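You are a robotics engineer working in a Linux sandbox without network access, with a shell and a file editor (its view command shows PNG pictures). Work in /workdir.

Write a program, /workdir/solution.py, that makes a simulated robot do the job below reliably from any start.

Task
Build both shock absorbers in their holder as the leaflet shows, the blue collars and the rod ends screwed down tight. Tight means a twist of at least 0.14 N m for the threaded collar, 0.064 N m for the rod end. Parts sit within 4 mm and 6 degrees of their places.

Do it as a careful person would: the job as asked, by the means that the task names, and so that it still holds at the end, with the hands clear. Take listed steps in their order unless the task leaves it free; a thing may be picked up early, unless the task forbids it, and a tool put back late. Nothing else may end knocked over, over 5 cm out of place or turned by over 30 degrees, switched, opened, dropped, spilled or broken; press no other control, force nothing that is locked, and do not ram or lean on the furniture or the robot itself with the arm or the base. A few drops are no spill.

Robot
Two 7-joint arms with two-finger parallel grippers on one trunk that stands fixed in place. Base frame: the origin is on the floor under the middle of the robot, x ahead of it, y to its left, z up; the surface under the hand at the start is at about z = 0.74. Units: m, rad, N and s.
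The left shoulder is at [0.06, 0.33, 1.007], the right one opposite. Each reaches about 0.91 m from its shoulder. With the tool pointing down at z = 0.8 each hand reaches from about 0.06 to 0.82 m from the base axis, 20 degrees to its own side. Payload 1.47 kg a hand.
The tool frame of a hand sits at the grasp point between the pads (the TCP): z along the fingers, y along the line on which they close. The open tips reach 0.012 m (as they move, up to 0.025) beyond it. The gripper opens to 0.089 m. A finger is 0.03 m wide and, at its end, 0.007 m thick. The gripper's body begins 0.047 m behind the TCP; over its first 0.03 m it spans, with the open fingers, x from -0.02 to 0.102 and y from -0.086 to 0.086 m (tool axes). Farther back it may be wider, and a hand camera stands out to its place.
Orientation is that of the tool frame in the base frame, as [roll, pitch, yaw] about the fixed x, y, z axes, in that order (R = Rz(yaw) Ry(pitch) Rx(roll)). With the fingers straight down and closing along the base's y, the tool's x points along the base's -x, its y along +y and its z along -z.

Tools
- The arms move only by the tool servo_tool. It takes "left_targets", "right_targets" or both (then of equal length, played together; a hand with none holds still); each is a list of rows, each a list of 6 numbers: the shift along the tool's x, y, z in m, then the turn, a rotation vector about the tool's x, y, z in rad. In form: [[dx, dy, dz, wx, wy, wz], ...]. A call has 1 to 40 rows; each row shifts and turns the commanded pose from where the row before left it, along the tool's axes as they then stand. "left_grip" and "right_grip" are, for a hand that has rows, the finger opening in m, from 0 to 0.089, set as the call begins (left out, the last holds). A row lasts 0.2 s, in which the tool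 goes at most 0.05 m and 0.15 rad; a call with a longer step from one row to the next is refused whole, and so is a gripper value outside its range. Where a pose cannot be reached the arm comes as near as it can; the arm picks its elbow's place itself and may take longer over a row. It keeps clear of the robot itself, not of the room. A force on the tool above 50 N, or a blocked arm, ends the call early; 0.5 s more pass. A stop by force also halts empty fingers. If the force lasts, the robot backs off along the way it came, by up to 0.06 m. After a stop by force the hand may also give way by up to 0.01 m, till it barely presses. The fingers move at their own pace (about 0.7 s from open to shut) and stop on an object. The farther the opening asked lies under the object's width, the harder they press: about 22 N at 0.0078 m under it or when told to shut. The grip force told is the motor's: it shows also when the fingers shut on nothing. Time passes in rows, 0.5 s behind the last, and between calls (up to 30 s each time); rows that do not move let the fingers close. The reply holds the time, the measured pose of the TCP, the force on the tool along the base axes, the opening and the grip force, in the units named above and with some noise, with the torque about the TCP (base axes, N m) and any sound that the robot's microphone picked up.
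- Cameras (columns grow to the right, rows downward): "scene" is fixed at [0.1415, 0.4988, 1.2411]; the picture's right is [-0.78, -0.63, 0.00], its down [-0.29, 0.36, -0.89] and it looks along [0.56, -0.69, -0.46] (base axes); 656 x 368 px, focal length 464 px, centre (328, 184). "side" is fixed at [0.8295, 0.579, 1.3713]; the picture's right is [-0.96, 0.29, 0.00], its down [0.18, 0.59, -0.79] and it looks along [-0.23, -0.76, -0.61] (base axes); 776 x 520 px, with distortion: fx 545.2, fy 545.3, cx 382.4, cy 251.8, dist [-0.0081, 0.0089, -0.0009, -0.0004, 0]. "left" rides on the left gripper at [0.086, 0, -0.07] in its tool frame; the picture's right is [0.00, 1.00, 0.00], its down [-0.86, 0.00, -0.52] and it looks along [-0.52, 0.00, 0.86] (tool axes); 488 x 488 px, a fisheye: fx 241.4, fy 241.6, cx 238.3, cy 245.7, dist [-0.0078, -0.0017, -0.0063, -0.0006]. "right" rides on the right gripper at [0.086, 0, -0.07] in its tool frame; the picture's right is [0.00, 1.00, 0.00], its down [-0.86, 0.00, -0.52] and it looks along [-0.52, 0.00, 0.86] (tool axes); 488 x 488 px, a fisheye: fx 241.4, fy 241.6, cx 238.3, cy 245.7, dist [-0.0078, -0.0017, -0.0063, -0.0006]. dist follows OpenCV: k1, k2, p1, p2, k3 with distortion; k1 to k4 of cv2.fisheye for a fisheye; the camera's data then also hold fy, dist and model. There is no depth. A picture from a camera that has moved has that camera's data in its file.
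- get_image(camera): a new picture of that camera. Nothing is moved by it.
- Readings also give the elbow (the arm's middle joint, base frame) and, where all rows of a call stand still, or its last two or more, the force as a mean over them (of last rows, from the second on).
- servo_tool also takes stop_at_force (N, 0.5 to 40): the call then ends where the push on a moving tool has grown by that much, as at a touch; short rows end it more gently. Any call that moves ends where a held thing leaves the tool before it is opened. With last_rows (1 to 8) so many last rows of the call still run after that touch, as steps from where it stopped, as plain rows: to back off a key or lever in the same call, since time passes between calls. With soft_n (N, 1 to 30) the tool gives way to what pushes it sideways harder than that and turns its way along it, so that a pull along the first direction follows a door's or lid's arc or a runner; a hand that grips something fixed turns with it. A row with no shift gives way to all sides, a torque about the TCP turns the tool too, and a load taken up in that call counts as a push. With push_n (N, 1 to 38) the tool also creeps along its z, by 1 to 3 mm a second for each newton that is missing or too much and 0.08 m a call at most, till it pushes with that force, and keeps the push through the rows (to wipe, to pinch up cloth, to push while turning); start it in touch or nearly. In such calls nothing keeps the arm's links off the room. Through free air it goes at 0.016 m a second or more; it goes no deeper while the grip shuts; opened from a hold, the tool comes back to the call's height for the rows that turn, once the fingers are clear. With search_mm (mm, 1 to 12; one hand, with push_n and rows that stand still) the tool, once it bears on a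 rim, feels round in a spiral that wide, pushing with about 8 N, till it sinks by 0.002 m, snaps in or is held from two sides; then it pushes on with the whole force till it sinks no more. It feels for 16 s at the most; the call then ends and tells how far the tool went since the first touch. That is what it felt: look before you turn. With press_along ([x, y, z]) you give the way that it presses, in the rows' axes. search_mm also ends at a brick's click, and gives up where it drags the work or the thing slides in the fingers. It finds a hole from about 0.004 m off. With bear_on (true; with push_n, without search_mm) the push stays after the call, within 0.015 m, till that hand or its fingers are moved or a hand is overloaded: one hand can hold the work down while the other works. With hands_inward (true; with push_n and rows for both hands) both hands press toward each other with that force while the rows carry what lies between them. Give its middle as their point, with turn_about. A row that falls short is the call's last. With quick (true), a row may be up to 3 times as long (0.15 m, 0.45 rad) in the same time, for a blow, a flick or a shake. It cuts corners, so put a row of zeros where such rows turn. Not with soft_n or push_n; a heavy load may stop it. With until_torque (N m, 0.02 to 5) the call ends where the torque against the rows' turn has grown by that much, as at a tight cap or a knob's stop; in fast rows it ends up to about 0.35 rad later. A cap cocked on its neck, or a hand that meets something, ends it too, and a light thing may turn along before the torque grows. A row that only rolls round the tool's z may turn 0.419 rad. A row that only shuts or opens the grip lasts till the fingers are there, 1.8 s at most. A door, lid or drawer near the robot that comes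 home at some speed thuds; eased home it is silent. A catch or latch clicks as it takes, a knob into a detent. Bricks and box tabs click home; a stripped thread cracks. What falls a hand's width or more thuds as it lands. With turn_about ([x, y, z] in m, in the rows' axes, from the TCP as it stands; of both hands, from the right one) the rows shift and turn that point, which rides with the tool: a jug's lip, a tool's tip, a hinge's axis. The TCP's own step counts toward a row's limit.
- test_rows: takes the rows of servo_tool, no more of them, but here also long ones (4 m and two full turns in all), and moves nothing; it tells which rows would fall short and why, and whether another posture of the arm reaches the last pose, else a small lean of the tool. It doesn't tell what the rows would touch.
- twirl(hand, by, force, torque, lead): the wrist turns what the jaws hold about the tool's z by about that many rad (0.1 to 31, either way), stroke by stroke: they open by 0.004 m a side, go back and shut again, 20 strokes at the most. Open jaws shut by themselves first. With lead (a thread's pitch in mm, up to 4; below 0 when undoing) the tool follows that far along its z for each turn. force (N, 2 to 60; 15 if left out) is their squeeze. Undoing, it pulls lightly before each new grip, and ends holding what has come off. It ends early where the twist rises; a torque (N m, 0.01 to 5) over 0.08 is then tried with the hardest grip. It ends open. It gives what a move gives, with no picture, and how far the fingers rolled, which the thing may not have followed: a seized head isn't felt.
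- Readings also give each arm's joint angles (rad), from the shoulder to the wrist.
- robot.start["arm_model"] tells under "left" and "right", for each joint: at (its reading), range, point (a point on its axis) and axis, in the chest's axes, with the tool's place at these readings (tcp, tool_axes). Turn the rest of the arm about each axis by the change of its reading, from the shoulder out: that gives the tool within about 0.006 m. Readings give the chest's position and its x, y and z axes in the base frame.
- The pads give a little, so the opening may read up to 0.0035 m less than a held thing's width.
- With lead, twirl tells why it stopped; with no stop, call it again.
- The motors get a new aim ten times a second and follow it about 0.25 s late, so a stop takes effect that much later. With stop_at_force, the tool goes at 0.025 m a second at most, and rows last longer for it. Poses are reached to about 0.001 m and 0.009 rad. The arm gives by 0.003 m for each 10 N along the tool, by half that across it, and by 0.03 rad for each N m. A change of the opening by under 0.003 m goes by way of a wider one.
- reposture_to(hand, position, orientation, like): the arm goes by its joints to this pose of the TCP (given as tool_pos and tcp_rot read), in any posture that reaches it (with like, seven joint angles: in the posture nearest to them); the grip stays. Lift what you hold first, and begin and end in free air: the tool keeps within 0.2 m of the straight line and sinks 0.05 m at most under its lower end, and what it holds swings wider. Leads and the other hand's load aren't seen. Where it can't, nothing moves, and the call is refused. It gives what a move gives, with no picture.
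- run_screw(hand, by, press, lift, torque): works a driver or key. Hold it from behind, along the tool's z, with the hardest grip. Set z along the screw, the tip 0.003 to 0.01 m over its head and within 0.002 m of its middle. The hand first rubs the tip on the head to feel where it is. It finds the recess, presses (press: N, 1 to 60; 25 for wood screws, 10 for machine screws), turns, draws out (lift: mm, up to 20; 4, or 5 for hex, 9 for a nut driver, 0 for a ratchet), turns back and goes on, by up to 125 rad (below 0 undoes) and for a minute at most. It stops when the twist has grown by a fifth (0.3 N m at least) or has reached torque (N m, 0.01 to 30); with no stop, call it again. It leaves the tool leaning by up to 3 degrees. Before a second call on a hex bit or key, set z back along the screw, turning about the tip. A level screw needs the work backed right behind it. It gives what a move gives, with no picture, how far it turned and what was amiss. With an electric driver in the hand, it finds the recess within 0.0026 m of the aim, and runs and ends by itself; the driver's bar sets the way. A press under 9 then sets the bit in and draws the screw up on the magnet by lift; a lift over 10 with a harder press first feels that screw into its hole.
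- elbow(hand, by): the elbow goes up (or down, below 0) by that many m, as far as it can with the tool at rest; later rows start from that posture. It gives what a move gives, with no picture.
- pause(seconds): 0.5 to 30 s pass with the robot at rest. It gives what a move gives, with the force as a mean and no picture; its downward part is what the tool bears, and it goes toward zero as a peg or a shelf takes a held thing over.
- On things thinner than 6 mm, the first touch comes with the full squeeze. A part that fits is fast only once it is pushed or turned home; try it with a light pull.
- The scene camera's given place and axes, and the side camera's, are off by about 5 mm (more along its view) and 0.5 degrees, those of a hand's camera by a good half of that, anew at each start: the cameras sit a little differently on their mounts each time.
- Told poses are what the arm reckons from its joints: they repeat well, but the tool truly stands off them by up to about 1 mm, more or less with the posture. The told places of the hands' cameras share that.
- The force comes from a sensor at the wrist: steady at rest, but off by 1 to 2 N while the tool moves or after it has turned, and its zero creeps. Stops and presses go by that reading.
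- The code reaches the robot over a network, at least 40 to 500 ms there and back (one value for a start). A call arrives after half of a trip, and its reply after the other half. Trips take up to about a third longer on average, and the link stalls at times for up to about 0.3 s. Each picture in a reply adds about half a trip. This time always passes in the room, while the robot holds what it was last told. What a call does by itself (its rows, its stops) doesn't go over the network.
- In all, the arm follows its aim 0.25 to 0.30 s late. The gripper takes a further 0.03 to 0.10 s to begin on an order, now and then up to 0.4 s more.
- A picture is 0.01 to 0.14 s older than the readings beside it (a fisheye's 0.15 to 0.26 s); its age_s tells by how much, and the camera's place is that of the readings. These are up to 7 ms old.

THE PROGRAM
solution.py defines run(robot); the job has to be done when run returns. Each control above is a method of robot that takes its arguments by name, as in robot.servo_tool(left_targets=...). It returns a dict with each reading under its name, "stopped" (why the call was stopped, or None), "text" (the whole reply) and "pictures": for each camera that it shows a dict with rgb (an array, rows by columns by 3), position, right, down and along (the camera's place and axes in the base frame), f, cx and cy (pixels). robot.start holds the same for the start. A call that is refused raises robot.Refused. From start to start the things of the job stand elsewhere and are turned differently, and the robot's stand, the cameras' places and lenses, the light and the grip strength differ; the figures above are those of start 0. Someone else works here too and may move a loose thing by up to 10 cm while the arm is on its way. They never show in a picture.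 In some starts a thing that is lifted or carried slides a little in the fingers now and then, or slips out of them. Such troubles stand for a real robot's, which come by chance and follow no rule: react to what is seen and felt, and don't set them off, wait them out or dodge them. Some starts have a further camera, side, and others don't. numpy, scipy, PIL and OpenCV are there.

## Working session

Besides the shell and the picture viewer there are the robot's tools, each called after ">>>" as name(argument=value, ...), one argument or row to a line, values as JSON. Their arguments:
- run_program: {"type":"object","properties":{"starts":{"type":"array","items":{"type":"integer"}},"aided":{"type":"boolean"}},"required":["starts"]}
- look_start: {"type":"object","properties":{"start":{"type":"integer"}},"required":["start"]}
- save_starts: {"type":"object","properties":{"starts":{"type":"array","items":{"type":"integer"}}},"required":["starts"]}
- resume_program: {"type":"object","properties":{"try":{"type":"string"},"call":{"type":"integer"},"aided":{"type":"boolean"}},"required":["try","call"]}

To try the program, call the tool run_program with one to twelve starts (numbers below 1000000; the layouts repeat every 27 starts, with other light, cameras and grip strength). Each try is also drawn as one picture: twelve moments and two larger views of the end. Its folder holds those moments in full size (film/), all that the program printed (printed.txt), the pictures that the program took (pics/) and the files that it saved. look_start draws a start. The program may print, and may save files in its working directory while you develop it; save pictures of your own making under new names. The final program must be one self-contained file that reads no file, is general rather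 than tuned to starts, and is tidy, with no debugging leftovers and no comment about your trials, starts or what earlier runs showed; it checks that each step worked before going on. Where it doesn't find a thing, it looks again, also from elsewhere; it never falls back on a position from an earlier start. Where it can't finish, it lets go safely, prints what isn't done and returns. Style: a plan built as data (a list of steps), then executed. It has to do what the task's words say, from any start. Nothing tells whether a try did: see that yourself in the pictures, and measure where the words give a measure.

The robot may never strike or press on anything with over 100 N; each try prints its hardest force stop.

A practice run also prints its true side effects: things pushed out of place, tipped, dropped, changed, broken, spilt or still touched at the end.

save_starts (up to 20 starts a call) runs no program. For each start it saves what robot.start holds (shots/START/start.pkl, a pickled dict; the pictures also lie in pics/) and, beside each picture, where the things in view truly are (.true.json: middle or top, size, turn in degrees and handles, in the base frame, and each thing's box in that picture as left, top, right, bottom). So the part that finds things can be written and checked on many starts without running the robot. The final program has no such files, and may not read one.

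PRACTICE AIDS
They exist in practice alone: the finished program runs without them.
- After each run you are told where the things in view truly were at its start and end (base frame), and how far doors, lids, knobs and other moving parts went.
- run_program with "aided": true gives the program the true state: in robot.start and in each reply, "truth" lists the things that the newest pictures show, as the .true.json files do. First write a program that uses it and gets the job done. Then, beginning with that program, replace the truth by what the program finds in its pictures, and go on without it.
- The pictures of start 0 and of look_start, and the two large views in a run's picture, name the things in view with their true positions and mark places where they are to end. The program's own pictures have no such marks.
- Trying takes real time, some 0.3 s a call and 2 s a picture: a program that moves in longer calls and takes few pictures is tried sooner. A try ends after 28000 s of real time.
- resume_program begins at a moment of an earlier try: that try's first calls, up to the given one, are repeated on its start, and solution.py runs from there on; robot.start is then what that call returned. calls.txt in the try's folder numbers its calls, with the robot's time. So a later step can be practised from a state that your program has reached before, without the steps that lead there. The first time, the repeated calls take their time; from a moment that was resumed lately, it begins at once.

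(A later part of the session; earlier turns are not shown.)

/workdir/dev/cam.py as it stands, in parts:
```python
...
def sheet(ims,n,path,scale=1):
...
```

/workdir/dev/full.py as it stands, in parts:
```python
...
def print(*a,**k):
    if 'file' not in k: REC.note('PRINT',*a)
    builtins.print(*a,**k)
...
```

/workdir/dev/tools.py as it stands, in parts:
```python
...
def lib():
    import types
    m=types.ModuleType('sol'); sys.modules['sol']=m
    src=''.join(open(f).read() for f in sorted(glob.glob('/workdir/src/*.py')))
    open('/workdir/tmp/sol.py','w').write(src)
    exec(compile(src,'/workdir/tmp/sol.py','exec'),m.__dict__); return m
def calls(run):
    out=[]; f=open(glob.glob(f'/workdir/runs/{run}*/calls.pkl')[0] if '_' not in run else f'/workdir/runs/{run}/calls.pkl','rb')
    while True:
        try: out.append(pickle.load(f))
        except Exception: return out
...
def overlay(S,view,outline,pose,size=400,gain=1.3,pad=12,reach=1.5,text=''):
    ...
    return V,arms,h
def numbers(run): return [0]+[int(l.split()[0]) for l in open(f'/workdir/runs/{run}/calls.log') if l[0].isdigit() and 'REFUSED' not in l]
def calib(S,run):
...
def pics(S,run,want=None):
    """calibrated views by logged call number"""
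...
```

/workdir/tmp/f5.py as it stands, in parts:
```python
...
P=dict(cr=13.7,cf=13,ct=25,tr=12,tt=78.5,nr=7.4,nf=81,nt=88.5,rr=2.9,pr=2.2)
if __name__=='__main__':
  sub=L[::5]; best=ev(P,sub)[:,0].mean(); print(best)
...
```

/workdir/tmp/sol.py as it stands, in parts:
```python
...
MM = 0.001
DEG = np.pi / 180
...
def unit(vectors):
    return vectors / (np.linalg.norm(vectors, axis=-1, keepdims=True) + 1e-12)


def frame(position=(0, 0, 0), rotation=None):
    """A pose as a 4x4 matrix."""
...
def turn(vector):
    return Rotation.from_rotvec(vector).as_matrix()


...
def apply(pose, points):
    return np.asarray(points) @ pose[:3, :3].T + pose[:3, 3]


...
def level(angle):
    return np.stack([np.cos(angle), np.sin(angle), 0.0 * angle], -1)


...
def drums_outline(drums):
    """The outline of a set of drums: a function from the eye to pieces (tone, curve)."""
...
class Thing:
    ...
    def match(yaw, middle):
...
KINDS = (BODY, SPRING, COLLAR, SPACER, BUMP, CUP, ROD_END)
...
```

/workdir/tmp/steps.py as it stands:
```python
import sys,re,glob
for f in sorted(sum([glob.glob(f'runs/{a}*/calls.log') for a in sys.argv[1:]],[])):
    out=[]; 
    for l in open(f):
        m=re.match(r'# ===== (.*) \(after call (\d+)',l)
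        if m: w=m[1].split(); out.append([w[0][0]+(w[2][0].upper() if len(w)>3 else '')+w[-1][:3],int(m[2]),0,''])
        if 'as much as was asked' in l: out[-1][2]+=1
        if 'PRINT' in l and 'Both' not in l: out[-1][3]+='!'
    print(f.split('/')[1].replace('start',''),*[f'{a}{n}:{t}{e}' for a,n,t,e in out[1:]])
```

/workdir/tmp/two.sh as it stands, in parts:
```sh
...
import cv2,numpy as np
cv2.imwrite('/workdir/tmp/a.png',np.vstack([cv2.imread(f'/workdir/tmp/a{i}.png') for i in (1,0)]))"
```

>>> run_program(
  starts=[43,45,46,47,49,50,51,54],
  aided=true,
)

```text
start 43: the program ran to its end; ended at 1448 s after 581 calls; force stops 1, the hardest at 50 N; side effects: none; picture: runs/029_start43/film.png
truly, at the start (base frame, m): shock body middle [0.715, -0.033, 0.762], turned -85.0 degrees; preload spacer middle [0.452, -0.226, 0.744], turned 27.0 degrees; bump stop middle [0.616, -0.007, 0.746], turned -102.0 degrees; coil spring middle [0.699, -0.185, 0.777], turned -123.0 degrees; spring cup middle [0.688, 0.128, 0.746], turned -93.0 degrees; shock body middle [0.604, -0.332, 0.762], turned -83.0 degrees; preload spacer middle [0.75, -0.366, 0.744], turned -177.0 degrees; bump stop middle [0.705, -0.358, 0.746], turned -123.0 degrees; coil spring middle [0.723, -0.277, 0.777], turned -27.0 degrees; spring cup middle [0.562, -0.445, 0.746], turned -46.0 degrees; threaded collar middle [0.689, 0.048, 0.744], turned 161.0 degrees; rod end middle [0.711, -0.135, 0.756], turned 120.0 degrees; threaded collar middle [0.514, -0.524, 0.744], turned 142.0 degrees; rod end middle [0.491, -0.116, 0.756], turned 1.0 degrees; shock rest middle [0.59, -0.334, 0.752], turned -83.0 degrees; shock rest middle [0.701, -0.034, 0.752], turned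 -85.0 degrees
truly, at the end (base frame, m): shock body middle [0.63, -0.118, 0.812], turned 86.0 degrees; preload spacer middle [0.63, -0.118, 0.784], turned 59.0 degrees; bump stop middle [0.63, -0.118, 0.839], turned -90.0 degrees; coil spring middle [0.631, -0.118, 0.826], turned -66.0 degrees; spring cup middle [0.63, -0.118, 0.865], turned -138.0 degrees; shock body middle [0.63, -0.202, 0.812], turned 88.0 degrees; preload spacer middle [0.63, -0.201, 0.784], turned -146.0 degrees; bump stop middle [0.63, -0.202, 0.839], turned 108.0 degrees; coil spring middle [0.631, -0.201, 0.826], turned 149.0 degrees; spring cup middle [0.63, -0.201, 0.865], turned 135.0 degrees; threaded collar middle [0.63, -0.118, 0.776], turned 40.0 degrees; rod end middle [0.63, -0.202, 0.888], turned 113.0 degrees; threaded collar middle [0.63, -0.202, 0.776], turned -38.0 degrees; rod end middle [0.63, -0.118, 0.888], turned -54.0 degrees; shock rest middle [0.59, -0.334, 0.752], turned -83.0 degrees; speed controller middle [0.58, 0.25, 0.75], turned -90.0 degrees
fit the right collar: the threaded collar is no longer where it was
Both shock absorbers are built.

start 45: the program ran to its end; ended at 1673 s after 712 calls; force stops 1, the hardest at 50 N; side effects: none; picture: runs/029_start45/film.png
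truly, at the start (base frame, m): shock body middle [0.645, 0.094, 0.762], turned -111.0 degrees; preload spacer middle [0.561, 0.288, 0.744], turned -143.0 degrees; bump stop middle [0.453, 0.029, 0.746], turned -100.0 degrees; coil spring middle [0.839, 0.29, 0.777], turned 30.0 degrees; spring cup middle [0.537, 0.142, 0.746], turned 45.0 degrees; shock body middle [0.55, -0.173, 0.762], turned -105.0 degrees; preload spacer middle [0.551, -0.062, 0.744], turned -22.0 degrees; bump stop middle [0.695, -0.179, 0.746], turned 174.0 degrees; coil spring middle [0.677, -0.133, 0.777], turned -50.0 degrees; spring cup middle [0.47, -0.063, 0.746], turned 139.0 degrees; threaded collar middle [0.651, 0.212, 0.744], turned -133.0 degrees; rod end middle [0.634, -0.063, 0.76], turned -18.0 degrees; threaded collar middle [0.669, -0.262, 0.744], turned 0.0 degrees; rod end middle [0.596, -0.278, 0.756], turned -135.0 degrees; shock rest middle [0.536, -0.169, 0.752], turned -105.0 degrees; speed controller middle [0.58, 0.35, 0.75], turned -90.0 degrees
truly, at the end (base frame, m): shock body middle [0.63, -0.018, 0.812], turned 87.0 degrees; preload spacer middle [0.63, -0.102, 0.784], turned -11.0 degrees; bump stop middle [0.63, -0.017, 0.839], turned -26.0 degrees; coil spring middle [0.63, -0.017, 0.826], turned -14.0 degrees; spring cup middle [0.63, -0.017, 0.865], turned 91.0 degrees; shock body middle [0.63, -0.102, 0.812], turned 87.0 degrees; preload spacer middle [0.63, -0.017, 0.784], turned -141.0 degrees; bump stop middle [0.63, -0.101, 0.839], turned 31.0 degrees; coil spring middle [0.63, -0.1, 0.826], turned -151.0 degrees; spring cup middle [0.63, -0.101, 0.865], turned 171.0 degrees; threaded collar middle [0.63, -0.018, 0.776], turned -135.0 degrees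; rod end middle [0.63, -0.018, 0.888], turned 75.0 degrees; threaded collar middle [0.63, -0.102, 0.776], turned -15.0 degrees; rod end middle [0.63, -0.102, 0.888], turned 110.0 degrees; post collar middle [0.525, 0.405, 0.744], turned -90.0 degrees; narrow foam wheel middle [0.565, 0.455, 0.765], turned 0.0 degrees
look over the bench: the right arm was stopped: stopped (right hand): the arm was blocked; the commanded pose is now the measured one
Both shock absorbers are built.

start 46: the program ran to its end; ended at 1380 s after 589 calls; force stops 1, the hardest at 50 N; side effects: none; picture: runs/029_start46/film.png
truly, at the start (base frame, m): shock body middle [0.656, 0.059, 0.762], turned -97.0 degrees; preload spacer middle [0.518, -0.079, 0.744], turned -54.0 degrees; bump stop middle [0.665, 0.24, 0.746], turned -100.0 degrees; coil spring middle [0.721, -0.145, 0.777], turned -83.0 degrees; spring cup middle [0.491, 0.261, 0.746], turned 121.0 degrees; shock body middle [0.62, -0.206, 0.762], turned -111.0 degrees; preload spacer middle [0.701, -0.047, 0.744], turned -164.0 degrees; bump stop middle [0.452, -0.075, 0.746], turned -68.0 degrees; coil spring middle [0.458, -0.31, 0.777], turned 53.0 degrees; spring cup middle [0.757, -0.236, 0.746], turned 49.0 degrees; threaded collar middle [0.584, 0.203, 0.744], turned 115.0 degrees; rod end middle [0.74, 0.011, 0.756], turned 166.0 degrees; threaded collar middle [0.445, -0.182, 0.744], turned 157.0 degrees; rod end middle [0.812, -0.307, 0.756], turned -176.0 degrees; shock rest middle [0.642, 0.06, 0.752], turned -97.0 degrees; shock rest middle [0.607, -0.201, 0.752], turned -111.0 degrees
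truly, at the end (base frame, m): shock body middle [0.63, -0.018, 0.812], turned 86.0 degrees; preload spacer middle [0.63, -0.102, 0.784], turned 84.0 degrees; bump stop middle [0.63, -0.018, 0.839], turned -94.0 degrees; coil spring middle [0.63, -0.017, 0.826], turned 9.0 degrees; spring cup middle [0.63, -0.017, 0.865], turned 168.0 degrees; shock body middle [0.63, -0.101, 0.812], turned 88.0 degrees; preload spacer middle [0.63, -0.017, 0.784], turned -179.0 degrees; bump stop middle [0.63, -0.102, 0.839], turned 178.0 degrees; coil spring middle [0.63, -0.102, 0.826], turned -87.0 degrees; spring cup middle [0.63, -0.102, 0.865], turned -57.0 degrees; threaded collar middle [0.63, -0.018, 0.776], turned 148.0 degrees; rod end middle [0.63, -0.018, 0.888], turned -135.0 degrees; threaded collar middle [0.63, -0.101, 0.776], turned -74.0 degrees; rod end middle [0.63, -0.101, 0.888], turned 156.0 degrees; post collar middle [0.525, 0.405, 0.744], turned -90.0 degrees; narrow foam wheel middle [0.565, 0.455, 0.765], turned 0.0 degrees
fit the left collar: the threaded collar sits badly in the fingers
Both shock absorbers are built.

start 47: the program ran to its end; ended at 1403 s after 538 calls; force stops 0; side effects: none; picture: runs/029_start47/film.png
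truly, at the start (base frame, m): shock body middle [0.71, 0.057, 0.762], turned -102.0 degrees; preload spacer middle [0.734, -0.005, 0.744], turned 178.0 degrees; bump stop middle [0.593, 0.151, 0.746], turned 106.0 degrees; coil spring middle [0.657, 0.133, 0.777], turned 97.0 degrees; spring cup middle [0.503, 0.231, 0.746], turned -145.0 degrees; shock body middle [0.614, -0.207, 0.762], turned -90.0 degrees; preload spacer middle [0.508, -0.019, 0.744], turned 175.0 degrees; bump stop middle [0.564, -0.381, 0.746], turned -23.0 degrees; coil spring middle [0.506, -0.373, 0.777], turned -16.0 degrees; spring cup middle [0.424, -0.146, 0.746], turned 116.0 degrees; threaded collar middle [0.518, 0.112, 0.744], turned 149.0 degrees; rod end middle [0.733, 0.275, 0.756], turned 100.0 degrees; threaded collar middle [0.726, -0.236, 0.744], turned -52.0 degrees; rod end middle [0.624, -0.293, 0.756], turned -141.0 degrees; shock rest middle [0.6, -0.207, 0.752], turned -90.0 degrees; speed controller middle [0.58, 0.35, 0.75], turned -90.0 degrees
truly, at the end (base frame, m): shock body middle [0.63, -0.018, 0.812], turned 86.0 degrees; preload spacer middle [0.63, -0.018, 0.784], turned 163.0 degrees; bump stop middle [0.63, -0.018, 0.839], turned 139.0 degrees; coil spring middle [0.63, -0.018, 0.826], turned 173.0 degrees; spring cup middle [0.63, -0.018, 0.865], turned 35.0 degrees; shock body middle [0.63, -0.102, 0.812], turned 88.0 degrees; preload spacer middle [0.63, -0.103, 0.784], turned -30.0 degrees; bump stop middle [0.63, -0.102, 0.839], turned 156.0 degrees; coil spring middle [0.629, -0.102, 0.826], turned -164.0 degrees; spring cup middle [0.63, -0.102, 0.865], turned -104.0 degrees; threaded collar middle [0.63, -0.018, 0.776], turned -155.0 degrees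; rod end middle [0.63, -0.018, 0.888], turned 79.0 degrees; threaded collar middle [0.63, -0.102, 0.776], turned -40.0 degrees; rod end middle [0.63, -0.102, 0.888], turned 105.0 degrees; post collar middle [0.525, 0.405, 0.744], turned -90.0 degrees; narrow foam wheel middle [0.565, 0.455, 0.765], turned 0.0 degrees
Both shock absorbers are built.

start 49: the program ran to its end; ended at 902 s after 496 calls; force stops 0; side effects: coilover body is still touched; picture: runs/029_start49/film.png
truly, at the start (base frame, m): shock body middle [0.635, 0.116, 0.762], turned -70.0 degrees; preload spacer middle [0.56, 0.019, 0.744], turned 164.0 degrees; bump stop middle [0.613, 0.186, 0.746], turned 91.0 degrees; coil spring middle [0.756, 0.069, 0.777], turned 135.0 degrees; spring cup middle [0.666, 0.237, 0.746], turned 36.0 degrees; shock body middle [0.686, -0.189, 0.762], turned -97.0 degrees; preload spacer middle [0.678, 0.019, 0.744], turned -168.0 degrees; bump stop middle [0.593, -0.276, 0.746], turned 156.0 degrees; coil spring middle [0.75, 0.01, 0.777], turned -55.0 degrees; spring cup middle [0.435, -0.29, 0.746], turned 78.0 degrees; threaded collar middle [0.432, 0.012, 0.744], turned 92.0 degrees; rod end middle [0.456, 0.151, 0.756], turned 104.0 degrees; threaded collar middle [0.511, -0.055, 0.744], turned 53.0 degrees; rod end middle [0.711, -0.108, 0.756], turned -47.0 degrees; shock rest middle [0.622, 0.111, 0.752], turned -70.0 degrees; speed controller middle [0.58, 0.35, 0.75], turned -90.0 degrees
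truly, at the end (base frame, m): shock body middle [0.63, -0.018, 0.812], turned 89.0 degrees; preload spacer middle [0.63, -0.018, 0.784], turned 180.0 degrees; bump stop middle [0.613, 0.186, 0.746], turned 91.0 degrees; coil spring middle [0.756, 0.069, 0.777], turned 135.0 degrees; spring cup middle [0.666, 0.237, 0.746], turned 36.0 degrees; shock body middle [0.398, 0.359, 0.961], turned 180.0 degrees; preload spacer middle [0.406, 0.359, 0.934], turned 70.0 degrees; bump stop middle [0.593, -0.276, 0.746], turned 156.0 degrees; coil spring middle [0.449, -0.139, 0.777], turned 125.0 degrees; spring cup middle [0.435, -0.29, 0.746], turned 78.0 degrees; threaded collar middle [0.63, -0.018, 0.776], turned 175.0 degrees; rod end middle [0.456, 0.151, 0.756], turned 104.0 degrees; threaded collar middle [0.409, 0.359, 0.927], turned -81.0 degrees; rod end middle [0.53, -0.241, 0.756], turned 101.0 degrees; speed controller middle [0.58, 0.35, 0.75], turned -90.0 degrees; flat battery middle [0.64, 0.435, 0.749], turned -90.0 degrees
fit the right preload spacer: the preload spacer has slipped out of the left hand
fit the right preload spacer: no preload spacer was found
fit the right preload spacer: no preload spacer was found
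fit the right preload spacer: no preload spacer was found
fit the right preload spacer: no preload spacer was found
fit the right preload spacer: no preload spacer was found
Not done: fit the right preload spacer, and the 11 steps after it.

start 50: the program ran to its end; ended at 1673 s after 683 calls; force stops 0; side effects: none; picture: runs/029_start50/film.png
truly, at the start (base frame, m): shock body middle [0.51, -0.042, 0.762], turned -111.0 degrees; preload spacer middle [0.635, 0.272, 0.744], turned 157.0 degrees; bump stop middle [0.648, 0.12, 0.746], turned 76.0 degrees; coil spring middle [0.748, 0.001, 0.777], turned 25.0 degrees; spring cup middle [0.696, 0.094, 0.746], turned -1.0 degrees; shock body middle [0.594, -0.228, 0.762], turned -77.0 degrees; preload spacer middle [0.453, -0.31, 0.744], turned 73.0 degrees; bump stop middle [0.694, -0.409, 0.746], turned 115.0 degrees; coil spring middle [0.537, -0.365, 0.777], turned -95.0 degrees; spring cup middle [0.75, -0.177, 0.746], turned -98.0 degrees; threaded collar middle [0.598, 0.148, 0.744], turned -16.0 degrees; rod end middle [0.672, 0.163, 0.756], turned -133.0 degrees; threaded collar middle [0.718, -0.116, 0.744], turned -73.0 degrees; rod end middle [0.664, -0.355, 0.756], turned -107.0 degrees; shock rest middle [0.497, -0.037, 0.752], turned -111.0 degrees; shock rest middle [0.581, -0.231, 0.752], turned -77.0 degrees
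truly, at the end (base frame, m): shock body middle [0.63, -0.018, 0.812], turned 88.0 degrees; preload spacer middle [0.63, -0.018, 0.784], turned 155.0 degrees; bump stop middle [0.63, -0.019, 0.839], turned 48.0 degrees; coil spring middle [0.629, -0.019, 0.826], turned 88.0 degrees; spring cup middle [0.63, -0.019, 0.865], turned -13.0 degrees; shock body middle [0.63, -0.102, 0.812], turned -92.0 degrees; preload spacer middle [0.63, -0.103, 0.784], turned -90.0 degrees; bump stop middle [0.63, -0.102, 0.839], turned -64.0 degrees; coil spring middle [0.63, -0.102, 0.826], turned 115.0 degrees; spring cup middle [0.63, -0.102, 0.865], turned 145.0 degrees; threaded collar middle [0.63, -0.018, 0.776], turned 13.0 degrees; rod end middle [0.63, -0.018, 0.888], turned 68.0 degrees; threaded collar middle [0.63, -0.102, 0.776], turned -90.0 degrees; rod end middle [0.63, -0.102, 0.888], turned 117.0 degrees; post collar middle [0.525, 0.405, 0.744], turned -90.0 degrees; narrow foam wheel middle [0.565, 0.455, 0.765], turned 0.0 degrees
stand the right body: the shock body has slipped out of the right hand
stand the right body: the body did not go into its socket
stand the right body: the left hand has no clear way
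stand the right body: the body did not go into its socket
Both shock absorbers are built.

start 51: the program ran to its end; ended at 1372 s after 521 calls; force stops 0; side effects: none; picture: runs/029_start51/film.png
truly, at the start (base frame, m): shock body middle [0.597, 0.06, 0.762], turned -61.0 degrees; preload spacer middle [0.656, 0.178, 0.744], turned -76.0 degrees; bump stop middle [0.377, 0.184, 0.746], turned 32.0 degrees; coil spring middle [0.568, 0.185, 0.777], turned -49.0 degrees; spring cup middle [0.604, 0.274, 0.746], turned -135.0 degrees; shock body middle [0.668, -0.191, 0.762], turned -83.0 degrees; preload spacer middle [0.566, -0.277, 0.744], turned 29.0 degrees; bump stop middle [0.483, -0.103, 0.746], turned -14.0 degrees; coil spring middle [0.486, -0.283, 0.777], turned 85.0 degrees; spring cup middle [0.546, -0.029, 0.746], turned -113.0 degrees; threaded collar middle [0.723, -0.009, 0.744], turned 19.0 degrees; rod end middle [0.813, 0.275, 0.756], turned -173.0 degrees; threaded collar middle [0.804, -0.363, 0.744], turned 170.0 degrees; rod end middle [0.748, -0.114, 0.756], turned 89.0 degrees; shock rest middle [0.585, 0.053, 0.752], turned -61.0 degrees; speed controller middle [0.58, 0.35, 0.75], turned -90.0 degrees
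truly, at the end (base frame, m): shock body middle [0.63, -0.018, 0.812], turned 88.0 degrees; preload spacer middle [0.63, -0.018, 0.784], turned -33.0 degrees; bump stop middle [0.63, -0.018, 0.839], turned 69.0 degrees; coil spring middle [0.63, -0.017, 0.826], turned -20.0 degrees; spring cup middle [0.63, -0.018, 0.865], turned -124.0 degrees; shock body middle [0.63, -0.101, 0.812], turned 87.0 degrees; preload spacer middle [0.63, -0.101, 0.784], turned -15.0 degrees; bump stop middle [0.63, -0.101, 0.839], turned 15.0 degrees; coil spring middle [0.63, -0.1, 0.826], turned -64.0 degrees; spring cup middle [0.63, -0.101, 0.865], turned 128.0 degrees; threaded collar middle [0.63, -0.018, 0.776], turned 27.0 degrees; rod end middle [0.63, -0.018, 0.888], turned 64.0 degrees; threaded collar middle [0.63, -0.101, 0.776], turned -71.0 degrees; rod end middle [0.63, -0.101, 0.888], turned -66.0 degrees; post collar middle [0.525, 0.405, 0.744], turned -90.0 degrees; narrow foam wheel middle [0.565, 0.455, 0.765], turned 0.0 degrees
Both shock absorbers are built.

start 54: the program ran to its end; ended at 1180 s after 645 calls; force stops 0; side effects: none; picture: runs/029_start54/film.png
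truly, at the start (base frame, m): shock body middle [0.711, 0.054, 0.762], turned -110.0 degrees; preload spacer middle [0.613, 0.204, 0.744], turned 114.0 degrees; bump stop middle [0.754, -0.077, 0.746], turned -107.0 degrees; coil spring middle [0.776, -0.194, 0.777], turned 152.0 degrees; spring cup middle [0.768, -0.136, 0.746], turned -163.0 degrees; shock body middle [0.683, -0.274, 0.762], turned -94.0 degrees; preload spacer middle [0.712, -0.393, 0.744], turned 88.0 degrees; bump stop middle [0.636, -0.356, 0.746], turned 178.0 degrees; coil spring middle [0.507, -0.209, 0.777], turned 133.0 degrees; spring cup middle [0.708, -0.482, 0.746], turned 76.0 degrees; threaded collar middle [0.552, -0.054, 0.744], turned -106.0 degrees; rod end middle [0.717, 0.226, 0.756], turned -29.0 degrees; threaded collar middle [0.622, -0.147, 0.744], turned 53.0 degrees; rod end middle [0.532, -0.267, 0.756], turned 53.0 degrees; shock rest middle [0.669, -0.273, 0.752], turned -94.0 degrees
truly, at the end (base frame, m): shock body middle [0.68, -0.068, 0.812], turned 85.0 degrees; preload spacer middle [0.68, -0.068, 0.784], turned 143.0 degrees; bump stop middle [0.599, 0.012, 0.746], turned -122.0 degrees; coil spring middle [0.502, -0.387, 0.777], turned -28.0 degrees; spring cup middle [0.5, -0.109, 0.746], turned 47.0 degrees; shock body middle [0.68, -0.152, 0.812], turned 85.0 degrees; preload spacer middle [0.667, -0.251, 0.747], turned -33.0 degrees; bump stop middle [0.601, -0.35, 0.746], turned 0.0 degrees; coil spring middle [0.504, -0.247, 0.756], turned 178.0 degrees; spring cup middle [0.708, -0.482, 0.746], turned 76.0 degrees; threaded collar middle [0.68, -0.068, 0.776], turned -77.0 degrees; rod end middle [0.717, 0.226, 0.756], turned -29.0 degrees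; threaded collar middle [0.68, -0.152, 0.776], turned 163.0 degrees; rod end middle [0.532, -0.267, 0.756], turned 53.0 degrees; post collar middle [0.575, 0.355, 0.744], turned -90.0 degrees; speed controller middle [0.63, 0.3, 0.75], turned -90.0 degrees
fit the right preload spacer: the preload spacer has slipped out of the right hand
fit the right preload spacer: there is no room to grip the preload spacer
fit the right preload spacer: there is no room to grip the preload spacer
fit the right preload spacer: there is no room to grip the preload spacer
fit the right preload spacer: there is no room to grip the preload spacer
fit the right preload spacer: there is no room to grip the preload spacer
Not done: fit the right preload spacer, and the 11 steps after it.
```

```bash
cd /workdir; ./py tmp/steps.py 029; T=1 W=220 ./st 029_start49 "fit the right preload spacer" . | head -50
```

```text
029_43 mroo35:3 sRbod72:1 sLbod102:12 fLcol155:1 tLcol173:0 fRcol257:2! tRcol305:0 fLspa366:1 fRspa386:1 fLsto404:1 fRsto420:1 fLspr438:1 fRspr457:1 fLcup475:1 fRcup490:1 sLend507:1 tLend525:0 sRend539:1 tRend558:0 tHawa572:0
029_45 mroo38:2 sRbod86:2 sLbod143:1 fLcol202:1 tLcol250:0 fRcol337:1 tRcol386:0 fLspa458:1 fRspa505:1 fLsto538:1 fRsto555:1 fLspr573:1 fRspr591:1 fLcup610:1 fRcup626:1 sLend641:1 tLend659:0 sRend673:1 tRend692:0 tHawa706:0
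029_46 mroo36:3 sRbod78:2 sLbod110:1 fLcol139:2! tLcol176:0 fRcol255:3 tRcol277:0 fLspa347:1 fRspa367:1 fLsto385:1 fRsto402:1 fLspr420:1 fRspr441:1 fLcup463:1 fRcup479:1 sLend497:1 tLend516:0 sRend530:2 tRend562:0 tHawa576:0
029_47 mroo35:0 sRbod35:2 sLbod65:3 fLcol107:1 tLcol125:0 fRcol215:1 tRcol232:0 fLspa305:1 fRspa323:6 fLsto353:1 fRsto369:1 fLspr387:1 fRspr406:1 fLcup428:1 fRcup446:1 sLend463:1 tLend482:0 sRend496:1 tRend515:0 tHawa529:0
029_49 mroo36:2 sRbod62:2 sLbod92:2 fLcol122:1 tLcol140:0 fRcol219:1 tRcol240:0 fLspa315:1 fRspa333:1!!!!!! tHawa490:0!
029_50 mroo35:2 sRbod64:29!!!! sLbod243:2 fLcol272:1 tLcol290:0 fRcol373:1 tRcol390:0 fLspa465:1 fRspa484:1 fLsto503:1 fRsto519:1 fLspr536:1 fRspr554:1 fLcup573:1 fRcup589:1 sLend607:1 tLend626:0 sRend640:1 tRend659:0 tHawa673:0
029_51 mroo35:1 sRbod48:1 sLbod80:1 fLcol111:1 tLcol129:0 fRcol207:4 tRcol231:0 fLspa295:1 fRspa314:1 fLsto332:1 fRsto348:1 fLspr364:1 fRspr381:1 fLcup400:1 fRcup417:1 sLend435:2 tLend466:0 sRend480:1 tRend499:0 tHawa513:0
029_54 mroo36:3 sRbod76:1 sLbod106:1 fLcol136:1 tLcol154:0 fRcol242:6 tRcol270:0 fLspa354:1 fRspa373:20!!!!!! tHawa638:0!
334 repos l  p[674.1,23.3,930.1] az-65.0 l40.2 F[0.3,0.5,-0.3] T[-0.11,0.04,-0.07] w44.9/0.0
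335 l n=9 grip=0.0464 p[675.8,24.5,797.9] az-65.2 l39.8 F[0.5,0.3,0.0] T[-0.06,0.07,-0.08] w46.0/0.0
336 PIC left
# fit 1.00 moved [-0.1  1.1  0. ] [0. 0. 0.]
# sight preload spacer True [677.2, 19.4, 740.0] err[-0.8, 0.4, 0.0] true yaw-168.0 tilt0
337 l n=1 p[676.0,26.0,783.2] az-65.1 l39.7 F[0.5,0.1,-0.3] T[-0.05,0.05,-0.06] w46.0/0.0
338 l n=1 p[675.0,24.6,783.8] az-64.7 l40.2 F[0.0,0.7,0.3] T[-0.06,0.0,-0.03] w46.0/0.1
339 l n=4 saf=4 p[675.6,24.6,771.9] az-64.6 l40.4 F[0.5,-0.2,2.4] T[-0.06,0.12,-0.03] w46.0/0.8
340 l n=1 grip=0.0 p[675.8,24.6,772.8] az-64.6 l40.2 F[0.2,0.5,3.6] T[-0.08,0.04,-0.02] w33.7/28.0
341 l n=18 p[674.2,25.0,1026.7] az-64.7 l40.1 F[0.0,0.2,-0.9] T[-0.09,-0.03,-0.02] w32.8/27.9
342 repos l  p[598.2,-109.0,925.6] az10.2 l40.1 F[0.1,-0.1,-0.2] T[0.01,0.0,0.0] w32.8/27.9
343 PIC left
# fit 0.79 moved [ 1.1  0.1 -0. ] [0. 0. 0.]
# hold preload spacer [604.4, -107.8, 892.8] z[0.002, 0.0, 1.0] yaw74.8 err[-0.6, 0.2, 0.8] true yaw-91.0 tilt4
# fit 1.00 moved [-1.   0.6  0. ] [0. 0. 0.]
344 l n=3 p[622.3,-104.0,918.2] az10.7 l40.1 F[0.3,-0.5,-0.2] T[0.04,0.01,0.03] w32.8/27.9
# axis off [-1.   0.6]
345 l n=11 saf=3 p[621.9,-103.6,867.7] az10.6 l40.1 F[-0.3,0.2,-0.2] T[-0.03,-0.05,-0.03] w32.8/28.0
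346 PIC left
# fit 0.77 moved [ 0.  0. -0.] [0. 0. 0.]
# hold preload spacer [628.1, -102.4, 834.9] z[0.002, 0.0, 1.0] yaw75.2 err[0.1, 0.6, 0.9] true yaw-90.0 tilt4
# fit 0.62 moved [-0.2  0.1  0. ] [ 0.   0.  -0.2]
347 l n=2 p[621.9,-103.6,867.7] az10.6 l40.1 F[-0.4,-0.1,-0.2] T[0.0,-0.06,-0.01] w32.8/28.0
348 l n=14 saf=3 p[620.3,-103.5,859.6] az10.4 l40.0 F[-6.3,3.5,7.8] T[0.41,0.29,-0.08] w10.8/28.0 STOP row 12
# PRINT fit the right preload spacer: the preload spacer has slipped out of the left hand
349 l n=9 p[622.1,-102.9,936.6] az10.7 l40.1 F[0.0,0.1,-1.2] T[-0.01,-0.01,-0.02] w5.9/26.9
350 repos l  p[459.6,159.4,919.7] az-70.1 l20.0 F[-0.1,-0.6,-1.0] T[0.12,-0.03,0.03] w5.9/27.5
351 PIC left
352 repos l  p[630.1,188.8,919.7] az40.0 l24.9 F[0.0,-0.2,-1.5] T[0.05,-0.05,0.01] w5.9/27.3
353 PIC left
354 repos l  p[729.4,158.3,929.3] az0.0 l27.9 F[-0.4,-0.7,-1.4] T[0.07,-0.07,0.03] w5.9/27.3
355 PIC left
356 repos l  p[680.0,19.5,940.3] az-30.0 l25.2 F[0.0,0.3,-1.1] T[0.01,-0.02,-0.01] w5.9/27.2
357 PIC left
358 repos l  p[548.8,-31.0,929.5] az49.8 l15.3 F[0.0,-0.5,-1.1] T[0.11,-0.04,0.02] w5.9/27.2
359 l n=4 p[550.2,-31.5,870.7] az49.8 l15.0 F[-0.2,-0.4,0.0] T[0.07,-0.05,-0.01] w5.9/27.3
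360 PIC left
361 repos l  p[479.3,-0.7,900.1] az-79.9 l37.7 F[0.3,-0.5,-0.7] T[0.14,0.03,-0.01] w5.9/27.6
362 PIC left
# identify preload spacer 0.15
# identify preload spacer 0.22
# identify preload spacer 0.15
363 repos l  p[379.3,360.3,1019.9] az-0.1 l0.2 F[-0.1,0.0,-0.7] T[0.01,-0.07,-0.02] w5.9/27.3
364 repos r  p[459.4,-280.8,920.4] az69.9 l19.9 F[1.0,-0.7,0.5] T[0.09,0.12,0.06] w41.1/0.1
365 r n=1 grip=0.0 p[459.2,-281.0,919.4] az69.9 l19.9 F[0.4,-0.7,0.3] T[0.08,0.05,0.03] w0.0/15.7
366 PIC right
367 repos r  p[629.2,-311.4,920.2] az-39.8 l24.9 F[1.2,-1.0,0.4] T[0.14,0.17,0.01] w0.0/16.3
368 PIC right
369 repos r  p[728.8,-281.0,930.0] az-0.1 l27.7 F[0.8,-1.1,0.2] T[0.14,0.1,0.07] w0.0/15.8
370 PIC right
```

```bash
cd /workdir && T=1 W=150 ./st 029_start54 "fit the right preload spacer" 'saf|^#|grip' | head -32;  T=1 W=150 ./st 029_start47 "fit the right preload spacer" 'saf|^#|grip'; cat tmp/rand.txt | uniq | cut -c1-300
```

```text
376 r n=1 grip=0.0464 p[711.5,-387.6,796.5] az-74.9 l40.0 F[1.6,0.5,0.2] T[0.0,0.1,-0.14] w46.0/0.0
# fit 0.89 moved [-0.2 -1.3  0. ] [0. 0. 0.]
# sight preload spacer True [713.4, -393.6, 740.0] err[1.4, -0.6, 0.0] true yaw88.0 tilt0
380 r n=4 saf=4 p[711.8,-387.4,770.1] az-75.0 l40.0 F[0.1,0.1,0.3] T[0.0,0.01,-0.02] w46.0/0.1
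381 r n=1 grip=0.0 p[711.6,-387.4,770.1] az-75.0 l40.0 F[0.2,-0.2,0.4] T[0.03,0.02,-0.02] w34.1/28.1
# PRINT fit the right preload spacer: the preload spacer has slipped out of the right hand
# identify preload spacer 0.69
# identify preload spacer 0.19
# identify preload spacer 0.19
400 r n=1 grip=0.0288 p[637.3,-356.2,798.1] az-165.3 l0.1 F[-0.3,-1.1,-3.3] T[0.17,0.07,0.02] w28.9/0.0
# fit 0.91 moved [ 0.3 -0.   0. ] [0. 0. 0.]
# sight bump stop True [637.6, -355.7, 740.0] err[1.6, 0.3, 0.0] true yaw178.0 tilt0
403 r n=5 saf=4 p[637.6,-356.2,766.4] az-165.4 l0.1 F[0.0,-0.2,0.2] T[0.04,0.0,0.01] w28.9/0.1
404 r n=1 grip=0.0 p[637.5,-356.2,766.4] az-165.4 l0.1 F[0.0,0.1,0.0] T[0.0,0.0,0.0] w16.0/27.8
408 r n=13 saf=3 p[601.8,-348.9,766.6] az14.6 l0.2 F[-0.3,0.0,0.3] T[0.0,-0.02,0.0] w16.0/28.0 STOP row 13
409 r n=1 grip=0.028 p[601.8,-348.9,766.5] az14.6 l0.2 F[-0.2,-0.1,-0.1] T[0.02,-0.03,0.0] w27.9/0.0
412 r n=1 grip=0.0288 p[601.4,-349.5,799.7] az0.1 l0.3 F[-0.3,-0.1,0.0] T[0.01,-0.03,-0.01] w27.9/0.1
# fit 0.93 moved [1.2 1.5 0. ] [0. 0. 0.]
# sight bump stop True [602.6, -347.9, 740.0] z[-0.0, -0.0, 1.0] yaw-180.0 err[0.6, 1.1, 0.0] true yaw-2.0 tilt0
415 r n=5 saf=4 p[602.3,-347.9,766.6] az0.1 l0.3 F[0.5,0.0,0.0] T[-0.01,0.07,0.0] w27.9/0.0
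416 r n=1 grip=0.0 p[602.3,-347.6,766.6] az0.1 l0.4 F[0.1,-0.1,-0.1] T[0.02,0.02,0.0] w15.6/27.3
420 r n=13 saf=3 p[600.9,-349.0,766.5] az0.1 l0.4 F[0.2,0.2,0.4] T[-0.02,0.04,0.0] w15.6/28.1 STOP row 13
421 r n=1 grip=0.0276 p[600.9,-349.0,766.5] az0.1 l0.4 F[0.1,0.1,-0.2] T[-0.01,0.02,0.0] w27.6/0.1
424 r n=1 grip=0.0288 p[601.8,-349.3,798.9] az0.1 l0.5 F[0.1,-0.1,-0.1] T[0.0,0.03,0.01] w28.9/0.0
# fit 0.91 moved [0.4 0.6 0. ] [0. 0. 0.]
# sight bump stop True [601.8, -348.8, 740.0] z[-0.0, -0.0, 1.0] yaw-180.0 err[0.8, 0.2, 0.0] true yaw-2.0 tilt0
427 r n=5 saf=4 p[602.2,-348.5,766.9] az0.1 l0.5 F[0.3,0.1,0.2] T[-0.02,0.04,0.0] w28.9/0.0
428 r n=1 grip=0.0 p[602.1,-348.4,766.7] az0.1 l0.5 F[0.1,0.0,0.1] T[0.0,0.01,0.0] w15.6/28.1
432 r n=13 saf=3 p[601.4,-349.6,766.6] az0.1 l0.5 F[0.0,-0.1,0.4] T[0.01,-0.01,0.0] w15.6/27.9 STOP row 13
433 r n=1 grip=0.0276 p[601.4,-349.6,766.5] az0.1 l0.5 F[-0.1,0.1,0.2] T[-0.03,-0.02,0.0] w27.6/0.1
436 r n=1 grip=0.0288 p[601.2,-349.6,799.6] az0.1 l0.4 F[0.2,-0.1,-0.1] T[0.02,0.03,0.0] w28.9/0.0
# fit 0.94 moved [-0.3 -0.2  0. ] [0. 0. 0.]
325 l n=9 grip=0.0464 p[511.7,-14.9,797.4] az-134.9 l40.1 F[0.2,0.6,0.2] T[-0.05,0.01,0.03] w45.9/0.1
# fit 1.00 moved [-0.4 -0.2  0. ] [0. 0. 0.]
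# sight preload spacer True [507.3, -19.2, 740.0] err[-0.7, -0.2, 0.0] true yaw175.0 tilt0
328 l n=4 saf=4 p[510.8,-15.1,769.4] az-134.9 l40.1 F[0.0,0.0,0.1] T[0.0,0.0,0.0] w45.9/0.2
329 l n=1 grip=0.0 p[510.7,-15.0,769.4] az-134.9 l40.0 F[0.2,0.1,0.3] T[0.0,0.01,-0.01] w33.5/28.5
# fit 0.66 moved [-0.2 -0.1  0. ] [0. 0. 0.]
# hold preload spacer [603.0, -109.7, 893.2] z[0.007, 0.002, 1.0] yaw150.3 err[0.0, -0.7, 0.2] true yaw-35.0 tilt1
# fit 1.00 moved [ 0.1 -0.7  0. ] [0. 0. 0.]
# axis off [ 0.1 -0.7]
336 l n=11 saf=3 p[624.1,-104.5,864.1] az15.5 l39.6 F[-0.1,0.4,-0.1] T[-0.04,-0.02,-0.03] w33.5/27.6
# fit 0.86 moved [-0.3  0.1  0. ] [0. 0. 0.]
# hold preload spacer [628.6, -103.2, 834.7] z[0.007, 0.002, 1.0] yaw150.3 err[-1.4, -0.2, -0.3] true yaw-35.0 tilt1
# fit 0.83 moved [-0.2 -0.1  0. ] [ 0.  0. -0.]
340 l n=14 saf=3 p[626.1,-104.8,851.9] az15.0 l40.1 F[-0.4,-0.1,0.2] T[0.02,0.01,0.02] w33.5/28.2 STOP row 12
342 l n=14 saf=3 p[627.0,-104.9,852.6] az15.0 l40.1 F[-0.3,0.1,0.3] T[0.01,0.02,0.01] w33.5/28.4 STOP row 12
344 l n=14 saf=3 p[626.0,-104.0,852.1] az15.0 l40.1 F[-0.1,0.1,0.1] T[0.0,0.03,0.0] w33.5/27.9 STOP row 13
346 l n=14 saf=3 p[625.9,-104.7,852.9] az15.0 l40.1 F[-0.3,-0.2,0.3] T[0.04,0.02,0.03] w33.5/28.5 STOP row 11
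348 l n=14 saf=3 p[626.4,-104.2,852.0] az15.0 l40.1 F[-0.4,0.0,0.4] T[0.01,0.03,0.03] w33.5/27.5 STOP row 13
350 l n=14 saf=3 p[625.4,-104.6,845.9] az15.0 l40.1 F[0.2,0.4,0.1] T[-0.03,0.06,-0.03] w33.5/28.2
351 l n=17 saf=3 p[625.0,-104.2,809.8] az15.0 l40.1 F[-0.2,0.4,-0.1] T[0.03,-0.02,0.01] w33.5/27.4 STOP row 16
352 l n=1 grip=0.0455 p[625.7,-104.5,809.9] az15.0 l40.1 F[0.3,0.1,-0.3] T[0.0,0.01,0.0] w45.6/0.0
100 ok 3; 101 ok 1; 102 ok 2; 103 ok 0; 104 ok 2; 105 ok 2; 106 ok 1; 107 ok 2; 108 ok 2; 109 ok 2; 110 ok 1; 111 ok 2; 112 ok 2; 113 ok 1; 114 ok wall(np.float64(-0.084), 'look over the bench') 0; 115 ok 2; 116 ok 0; 117 ok 1; 118 ok wall(np.float64(-0.035), 'look over the bench') 1; 119 ok 0; 120 
```

```bash
cd /workdir
cat > tmp/trk.py <<'E'
from tools import *
import os,re
S=lib(); globals().update({k:v for k,v in vars(S).items() if not k.startswith('__')})
np.set_printoptions(suppress=True,linewidth=170,precision=2); T=[]
for run in sorted(os.listdir('runs')):
    if run[:3]!=sys.argv[1]: continue
    C=calls(run)
    for i,(n,k,r) in enumerate(C):
        if n=='get_image' and C[i-1][1].get('stop_at_force')==3:
            h=k['camera']; j=max(j for j in range(i) if C[j][0]=='reposture_to'); P=lambda r:frame(r[h+'_tool_pos'],Rotation.from_euler('xyz',r[h+'_tcp_rot']).as_matrix())
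            aim=P(C[j][2]); ask=frame(C[j][1]['position'],Rotation.from_euler('xyz',C[j][1]['orientation']).as_matrix()); o=[]; pt=[-0.015,0,0.025]
            d0=(apply(aim,pt)-apply(ask,pt))[:2]/MM
            for n2,k2,r2 in C[j+1:]:
                if n2!='servo_tool': continue
                for w in k2[h+'_targets']: aim=aim@frame(w[:3],turn(w[3:]))
                o.append((apply(P(r2),pt)-apply(aim,pt))[:2]/MM)
                if len(k2[h+'_targets'])>=13 and k2.get('stop_at_force')==3: break
            T.append(np.r_[d0,np.ravel(o[-4:]),bool(r2['stopped'])])
T=np.array(T); print('repos-ask | over tip | fast down | nudge0 | slow down | fail'); print(T[T[:,-1]>0]); print(T[T[:,-1]==0][:14]); print(T.mean(0),T.std(0),sep='\n')
ok=np.abs(T[:,2:10]).max(1)<1.5
for a in (0,2,4,6): print(a,np.std(T[ok,8:10]-T[ok,a:a+2]),np.polyfit(T[ok,a:a+2].ravel(),T[ok,8:10].ravel(),1))
print(np.std(T[ok,8:10]),ok.sum(),len(T))
E
./py tmp/trk.py 029
```

```text
repos-ask | over tip | fast down | nudge0 | slow down | fail
[[ 0.32 -0.22  0.27  0.11  0.05  0.66  0.24  0.42  0.09  0.8   1.  ]
 [ 0.58  0.37 -0.83 -0.24 -1.76 -0.21 -1.01 -0.93 -1.4  -0.81  1.  ]
 [ 0.05 -0.21  0.12 -0.25 -0.32  0.12 -0.46  0.09 -2.16  0.49  1.  ]
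 [ 0.46  0.46 -0.48 -0.14 -0.44 -0.87 -0.34  0.08 -0.1  -1.07  1.  ]
 [ 0.18  0.01  0.11 -0.13  0.44 -0.65  0.36 -0.08  0.46 -0.51  1.  ]]
[[-0.45  0.06  0.5  -0.17  0.47 -0.51  0.62  0.23  0.14  0.1   0.  ]
 [ 0.19 -0.3  -0.01  0.55  0.36 -0.34 -0.34 -0.28  0.05 -0.52  0.  ]
 [ 0.73  0.57 -0.85 -0.37 -1.28 -0.8  -0.19 -0.96 -0.99 -0.58  0.  ]
 [-0.23  0.68  0.96 -1.14  0.27 -0.95  0.16 -1.18  0.45 -1.03  0.  ]
 [ 0.49  0.08 -1.14 -0.51 -0.4   0.16 -0.9  -0.34 -0.63  0.26  0.  ]
 [ 0.81  0.41 -0.52 -0.69 -0.83 -0.68 -0.81 -0.74 -0.43 -0.88  0.  ]
 [ 1.35  1.55 -1.12 -1.08 -0.69 -1.18 -0.94 -1.9  -1.27 -1.93  0.  ]
 [ 0.48 -0.41 -0.05 -0.17 -0.13 -0.34 -0.06 -0.58 -0.05  0.38  0.  ]
 [ 0.43  0.63 -0.43 -0.52 -0.16 -0.24 -0.11 -0.5  -0.48 -0.58  0.  ]
 [-0.12  0.12  0.23  0.18 -0.47  0.11 -0.81  0.27 -0.13 -0.08  0.  ]
 [ 0.68  0.37 -0.49 -0.07 -0.86 -0.32 -1.09  0.29 -0.64 -0.01  0.  ]
 [-0.19 -0.08  0.4   0.02  0.73 -0.28  0.8   0.42  0.56 -0.04  0.  ]
 [ 0.37 -0.19  0.23 -0.29 -0.33 -0.16 -0.41 -0.34 -0.49  0.55  0.  ]
 [-0.2  -0.74  0.2   0.45  0.54  0.32  0.04  0.38  0.42  0.18  0.  ]]
[ 0.15  0.09 -0.13 -0.23 -0.14 -0.19 -0.2  -0.15 -0.17 -0.16  0.12]
[0.42 0.48 0.49 0.45 0.56 0.54 0.52 0.56 0.62 0.63 0.32]
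0 0.8359945503108875 [-0.97  0.  ]
2 0.43075556754725486 [0.68 0.03]
4 0.30600820264390466 [0.82 0.03]
6 0.427768024129298 [0.64 0.01]
0.5032894870009322 39 43
```

```bash
cd /workdir && for s in 51 54 46; do W=130 ./st 029_start$s "fit the right collar" 'saf=3|^#' | sed -n '/axis off/,$p' | tail -n +2; done;  W=150 ./st 029_start46 "fit the left collar" 'saf|^#|PIC|grip' | head -16
```

```text
219 r n=10 saf=3 p[627.7,-107.3,863.9] az75.1 l40.2 F[-0.1,0.0,-0.3] w34.0/28.1
# fit 0.62 moved [ 0.2 -0.   0. ] [0. 0. 0.]
# hold threaded collar [629.8, -101.6, 834.7] z[-0.002, -0.001, 1.0] yaw119.8 err[-0.2, -0.6, 0.2] true yaw-72.0 tilt0
# fit 0.75 moved [-0.1 -0.   0. ] [0.  0.  0.3]
222 r n=14 saf=3 p[628.3,-106.8,851.4] az75.2 l40.1 F[0.1,-0.2,-0.4] w34.0/28.3 STOP row 13
224 r n=15 saf=3 p[629.1,-106.0,851.8] az75.2 l40.1 F[0.0,0.0,0.1] w34.0/28.2 STOP row 13
226 r n=15 saf=3 p[627.7,-105.5,851.9] az75.0 l40.1 F[0.4,-0.5,1.1] w34.0/28.0 STOP row 14
228 r n=15 saf=3 p[627.4,-106.9,845.7] az75.0 l40.1 F[0.3,-0.2,0.1] w34.0/27.7
229 r n=19 saf=3 p[627.7,-107.0,805.3] az75.0 l40.2 F[0.4,0.2,0.3] w34.0/28.0 STOP row 18
254 r n=10 saf=3 p[680.0,-155.9,864.6] az74.7 l40.4 F[0.3,0.0,-0.1] w34.5/27.5
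# fit 0.57 moved [-0.  -0.1 -0. ] [0. 0. 0.]
# hold threaded collar [681.4, -152.7, 835.0] z[-0.008, 0.0, 1.0] yaw104.9 err[1.3, -1.7, 0.5] true yaw159.0 tilt1
# fit 0.75 moved [0.4 0.6 0. ] [0.  0.  0.7]
257 r n=14 saf=3 p[680.0,-154.3,852.0] az74.7 l40.3 F[-0.2,-0.1,-0.1] w34.5/28.0 STOP row 12
259 r n=15 saf=3 p[680.7,-153.8,852.1] az74.8 l40.3 F[-0.3,0.0,-0.1] w34.1/27.3 STOP row 13
261 r n=15 saf=3 p[679.3,-153.5,851.2] az74.7 l40.3 F[0.3,-0.5,0.0] w34.1/28.2 STOP row 14
263 r n=15 saf=3 p[678.8,-154.7,847.0] az74.7 l40.4 F[0.3,-0.3,0.3] w34.1/27.8
264 r n=20 saf=3 p[678.9,-155.0,816.7] az74.8 l40.3 F[-0.2,0.1,-0.6] w34.1/28.3 STOP row 15
266 r n=9 saf=3 p[680.4,-155.4,817.4] az74.7 l40.3 F[0.0,-0.1,-1.0] w34.1/27.8 STOP row 3
268 r n=9 saf=3 p[679.5,-154.3,806.1] az74.8 l40.4 F[-0.3,0.1,-0.7] w34.1/28.1 STOP row 8
267 l n=11 saf=3 p[621.7,-103.8,864.8] az15.2 l40.5 F[0.3,-0.2,0.1] w34.5/28.2 
# fit 0.53 moved [-0.1 -0.  -0. ] [0. 0. 0.]
# hold threaded collar [628.0, -102.3, 835.3] z[-0.007, -0.002, 1.0] yaw135.0 err[-1.0, -0.3, -0.2] true yaw-69.0 tilt0
# fit 0.62 moved [0.1 0.1 0. ] [0.  0.  0.2]
270 l n=15 saf=3 p[621.9,-104.2,851.2] az15.1 l40.5 F[0.2,0.3,0.3] w33.9/27.8 STOP row 14
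272 l n=15 saf=3 p[622.7,-104.9,851.9] az15.2 l40.4 F[-0.3,0.1,0.4] w33.9/27.9 STOP row 14
274 l n=14 saf=3 p[621.2,-103.2,846.3] az15.1 l40.4 F[0.1,0.0,-0.2] w33.9/28.2 
275 l n=19 saf=3 p[621.8,-103.9,805.6] az15.2 l40.5 F[1.2,-0.2,0.6] w33.9/28.1 STOP row 18
142 l n=1 grip=0.0464 p[585.3,207.9,798.7] az-119.9 l39.9 F[-0.1,1.5,1.2] w46.7/0.2
143 PIC left
# fit 0.57 moved [1.1 2.2 0. ] [0. 0. 0.]
# sight threaded collar True [583.6, 204.6, 740.0] err[-0.4, 1.6, 0.5] true yaw115.0 tilt0
145 l n=4 saf=4 p[586.2,209.9,769.3] az-120.0 l40.0 F[0.2,-0.1,-0.2] w46.7/0.0
146 l n=1 grip=0.0 p[586.2,209.8,769.5] az-120.0 l40.0 F[0.1,0.3,-0.2] w34.5/27.3
149 PIC left
# fit 0.44 moved [-0.2 -0.7  0. ] [0. 0. 0.]
# hold threaded collar [628.1, 9.6, 892.5] z[0.002, 0.002, 1.0] yaw29.8 err[0.1, 1.6, 0.0] true yaw146.0 tilt0
# PRINT fit the left collar: the threaded collar sits badly in the fingers
155 l n=13 saf=3 p[546.7,75.4,769.7] az74.8 l39.8 F[-0.1,0.1,0.4] w33.9/27.5 STOP row 12
156 l n=1 grip=0.0459 p[546.6,75.4,769.7] az74.8 l39.8 F[0.1,0.0,0.1] w46.1/0.0
159 l n=1 grip=0.0464 p[546.4,76.0,798.8] az75.3 l39.8 F[-0.1,0.5,-0.2] w46.1/0.0
160 PIC left
# fit 0.55 moved [ 0.9 -0.2  0. ] [0. 0. 0.]
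# sight threaded collar True [549.1, 80.8, 740.0] z[0.0, -0.0, 1.0] yaw-165.0 err[0.1, -1.2, 0.5] true yaw-49.0 tilt0
```

```bash
cd /workdir && cat > tmp/ov.py <<'E'
# ov.py run:n ... overlay of the logged hold/sight after picture n
from tools import *
import re
S=lib(); globals().update({k:v for k,v in vars(S).items() if not k.startswith('__')})
def logged(run,n):
    L=open(f'runs/{run}/calls.log').read().split('\n'); i=[j for j,l in enumerate(L) if l.startswith(f'{n} get_image')][0]
    for l in L[i+1:i+4]:
        m=re.match(r'# (hold|sight) ([a-z ]+?) (?:True |False )?(\[.*?\]) z(\[.*?\]) yaw(\S+)',l)
        if m:
            z=unit(np.array(eval(m[4]))); x=level(float(m[5])*DEG); x[2]=-(x@z)/(z[2] or 1e-9); x=unit(x)
            return next(k for k in KINDS if k.name==m[2]),frame(np.array(eval(m[3]))*MM,np.array([x,np.cross(z,x),z]).T)
if __name__=='__main__':
    ims=[]
    for a in sys.argv[1:]:
        run,n=a.split(':'); run=run.replace('_','_start'); v=pics(S,run,[int(n)])[int(n)]; k,p=logged(run,n)
        ims.append(overlay(S,v,drums_outline(k.face),p,300,text=a))
    sheet(ims,4,'tmp/a.png')
E
./py tmp/ov.py 029_51:220 029_54:255 029_46:268 029_46:149 029_46:143 029_49:343 029_49:346 029_47:337
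```

```text
(no output)
```

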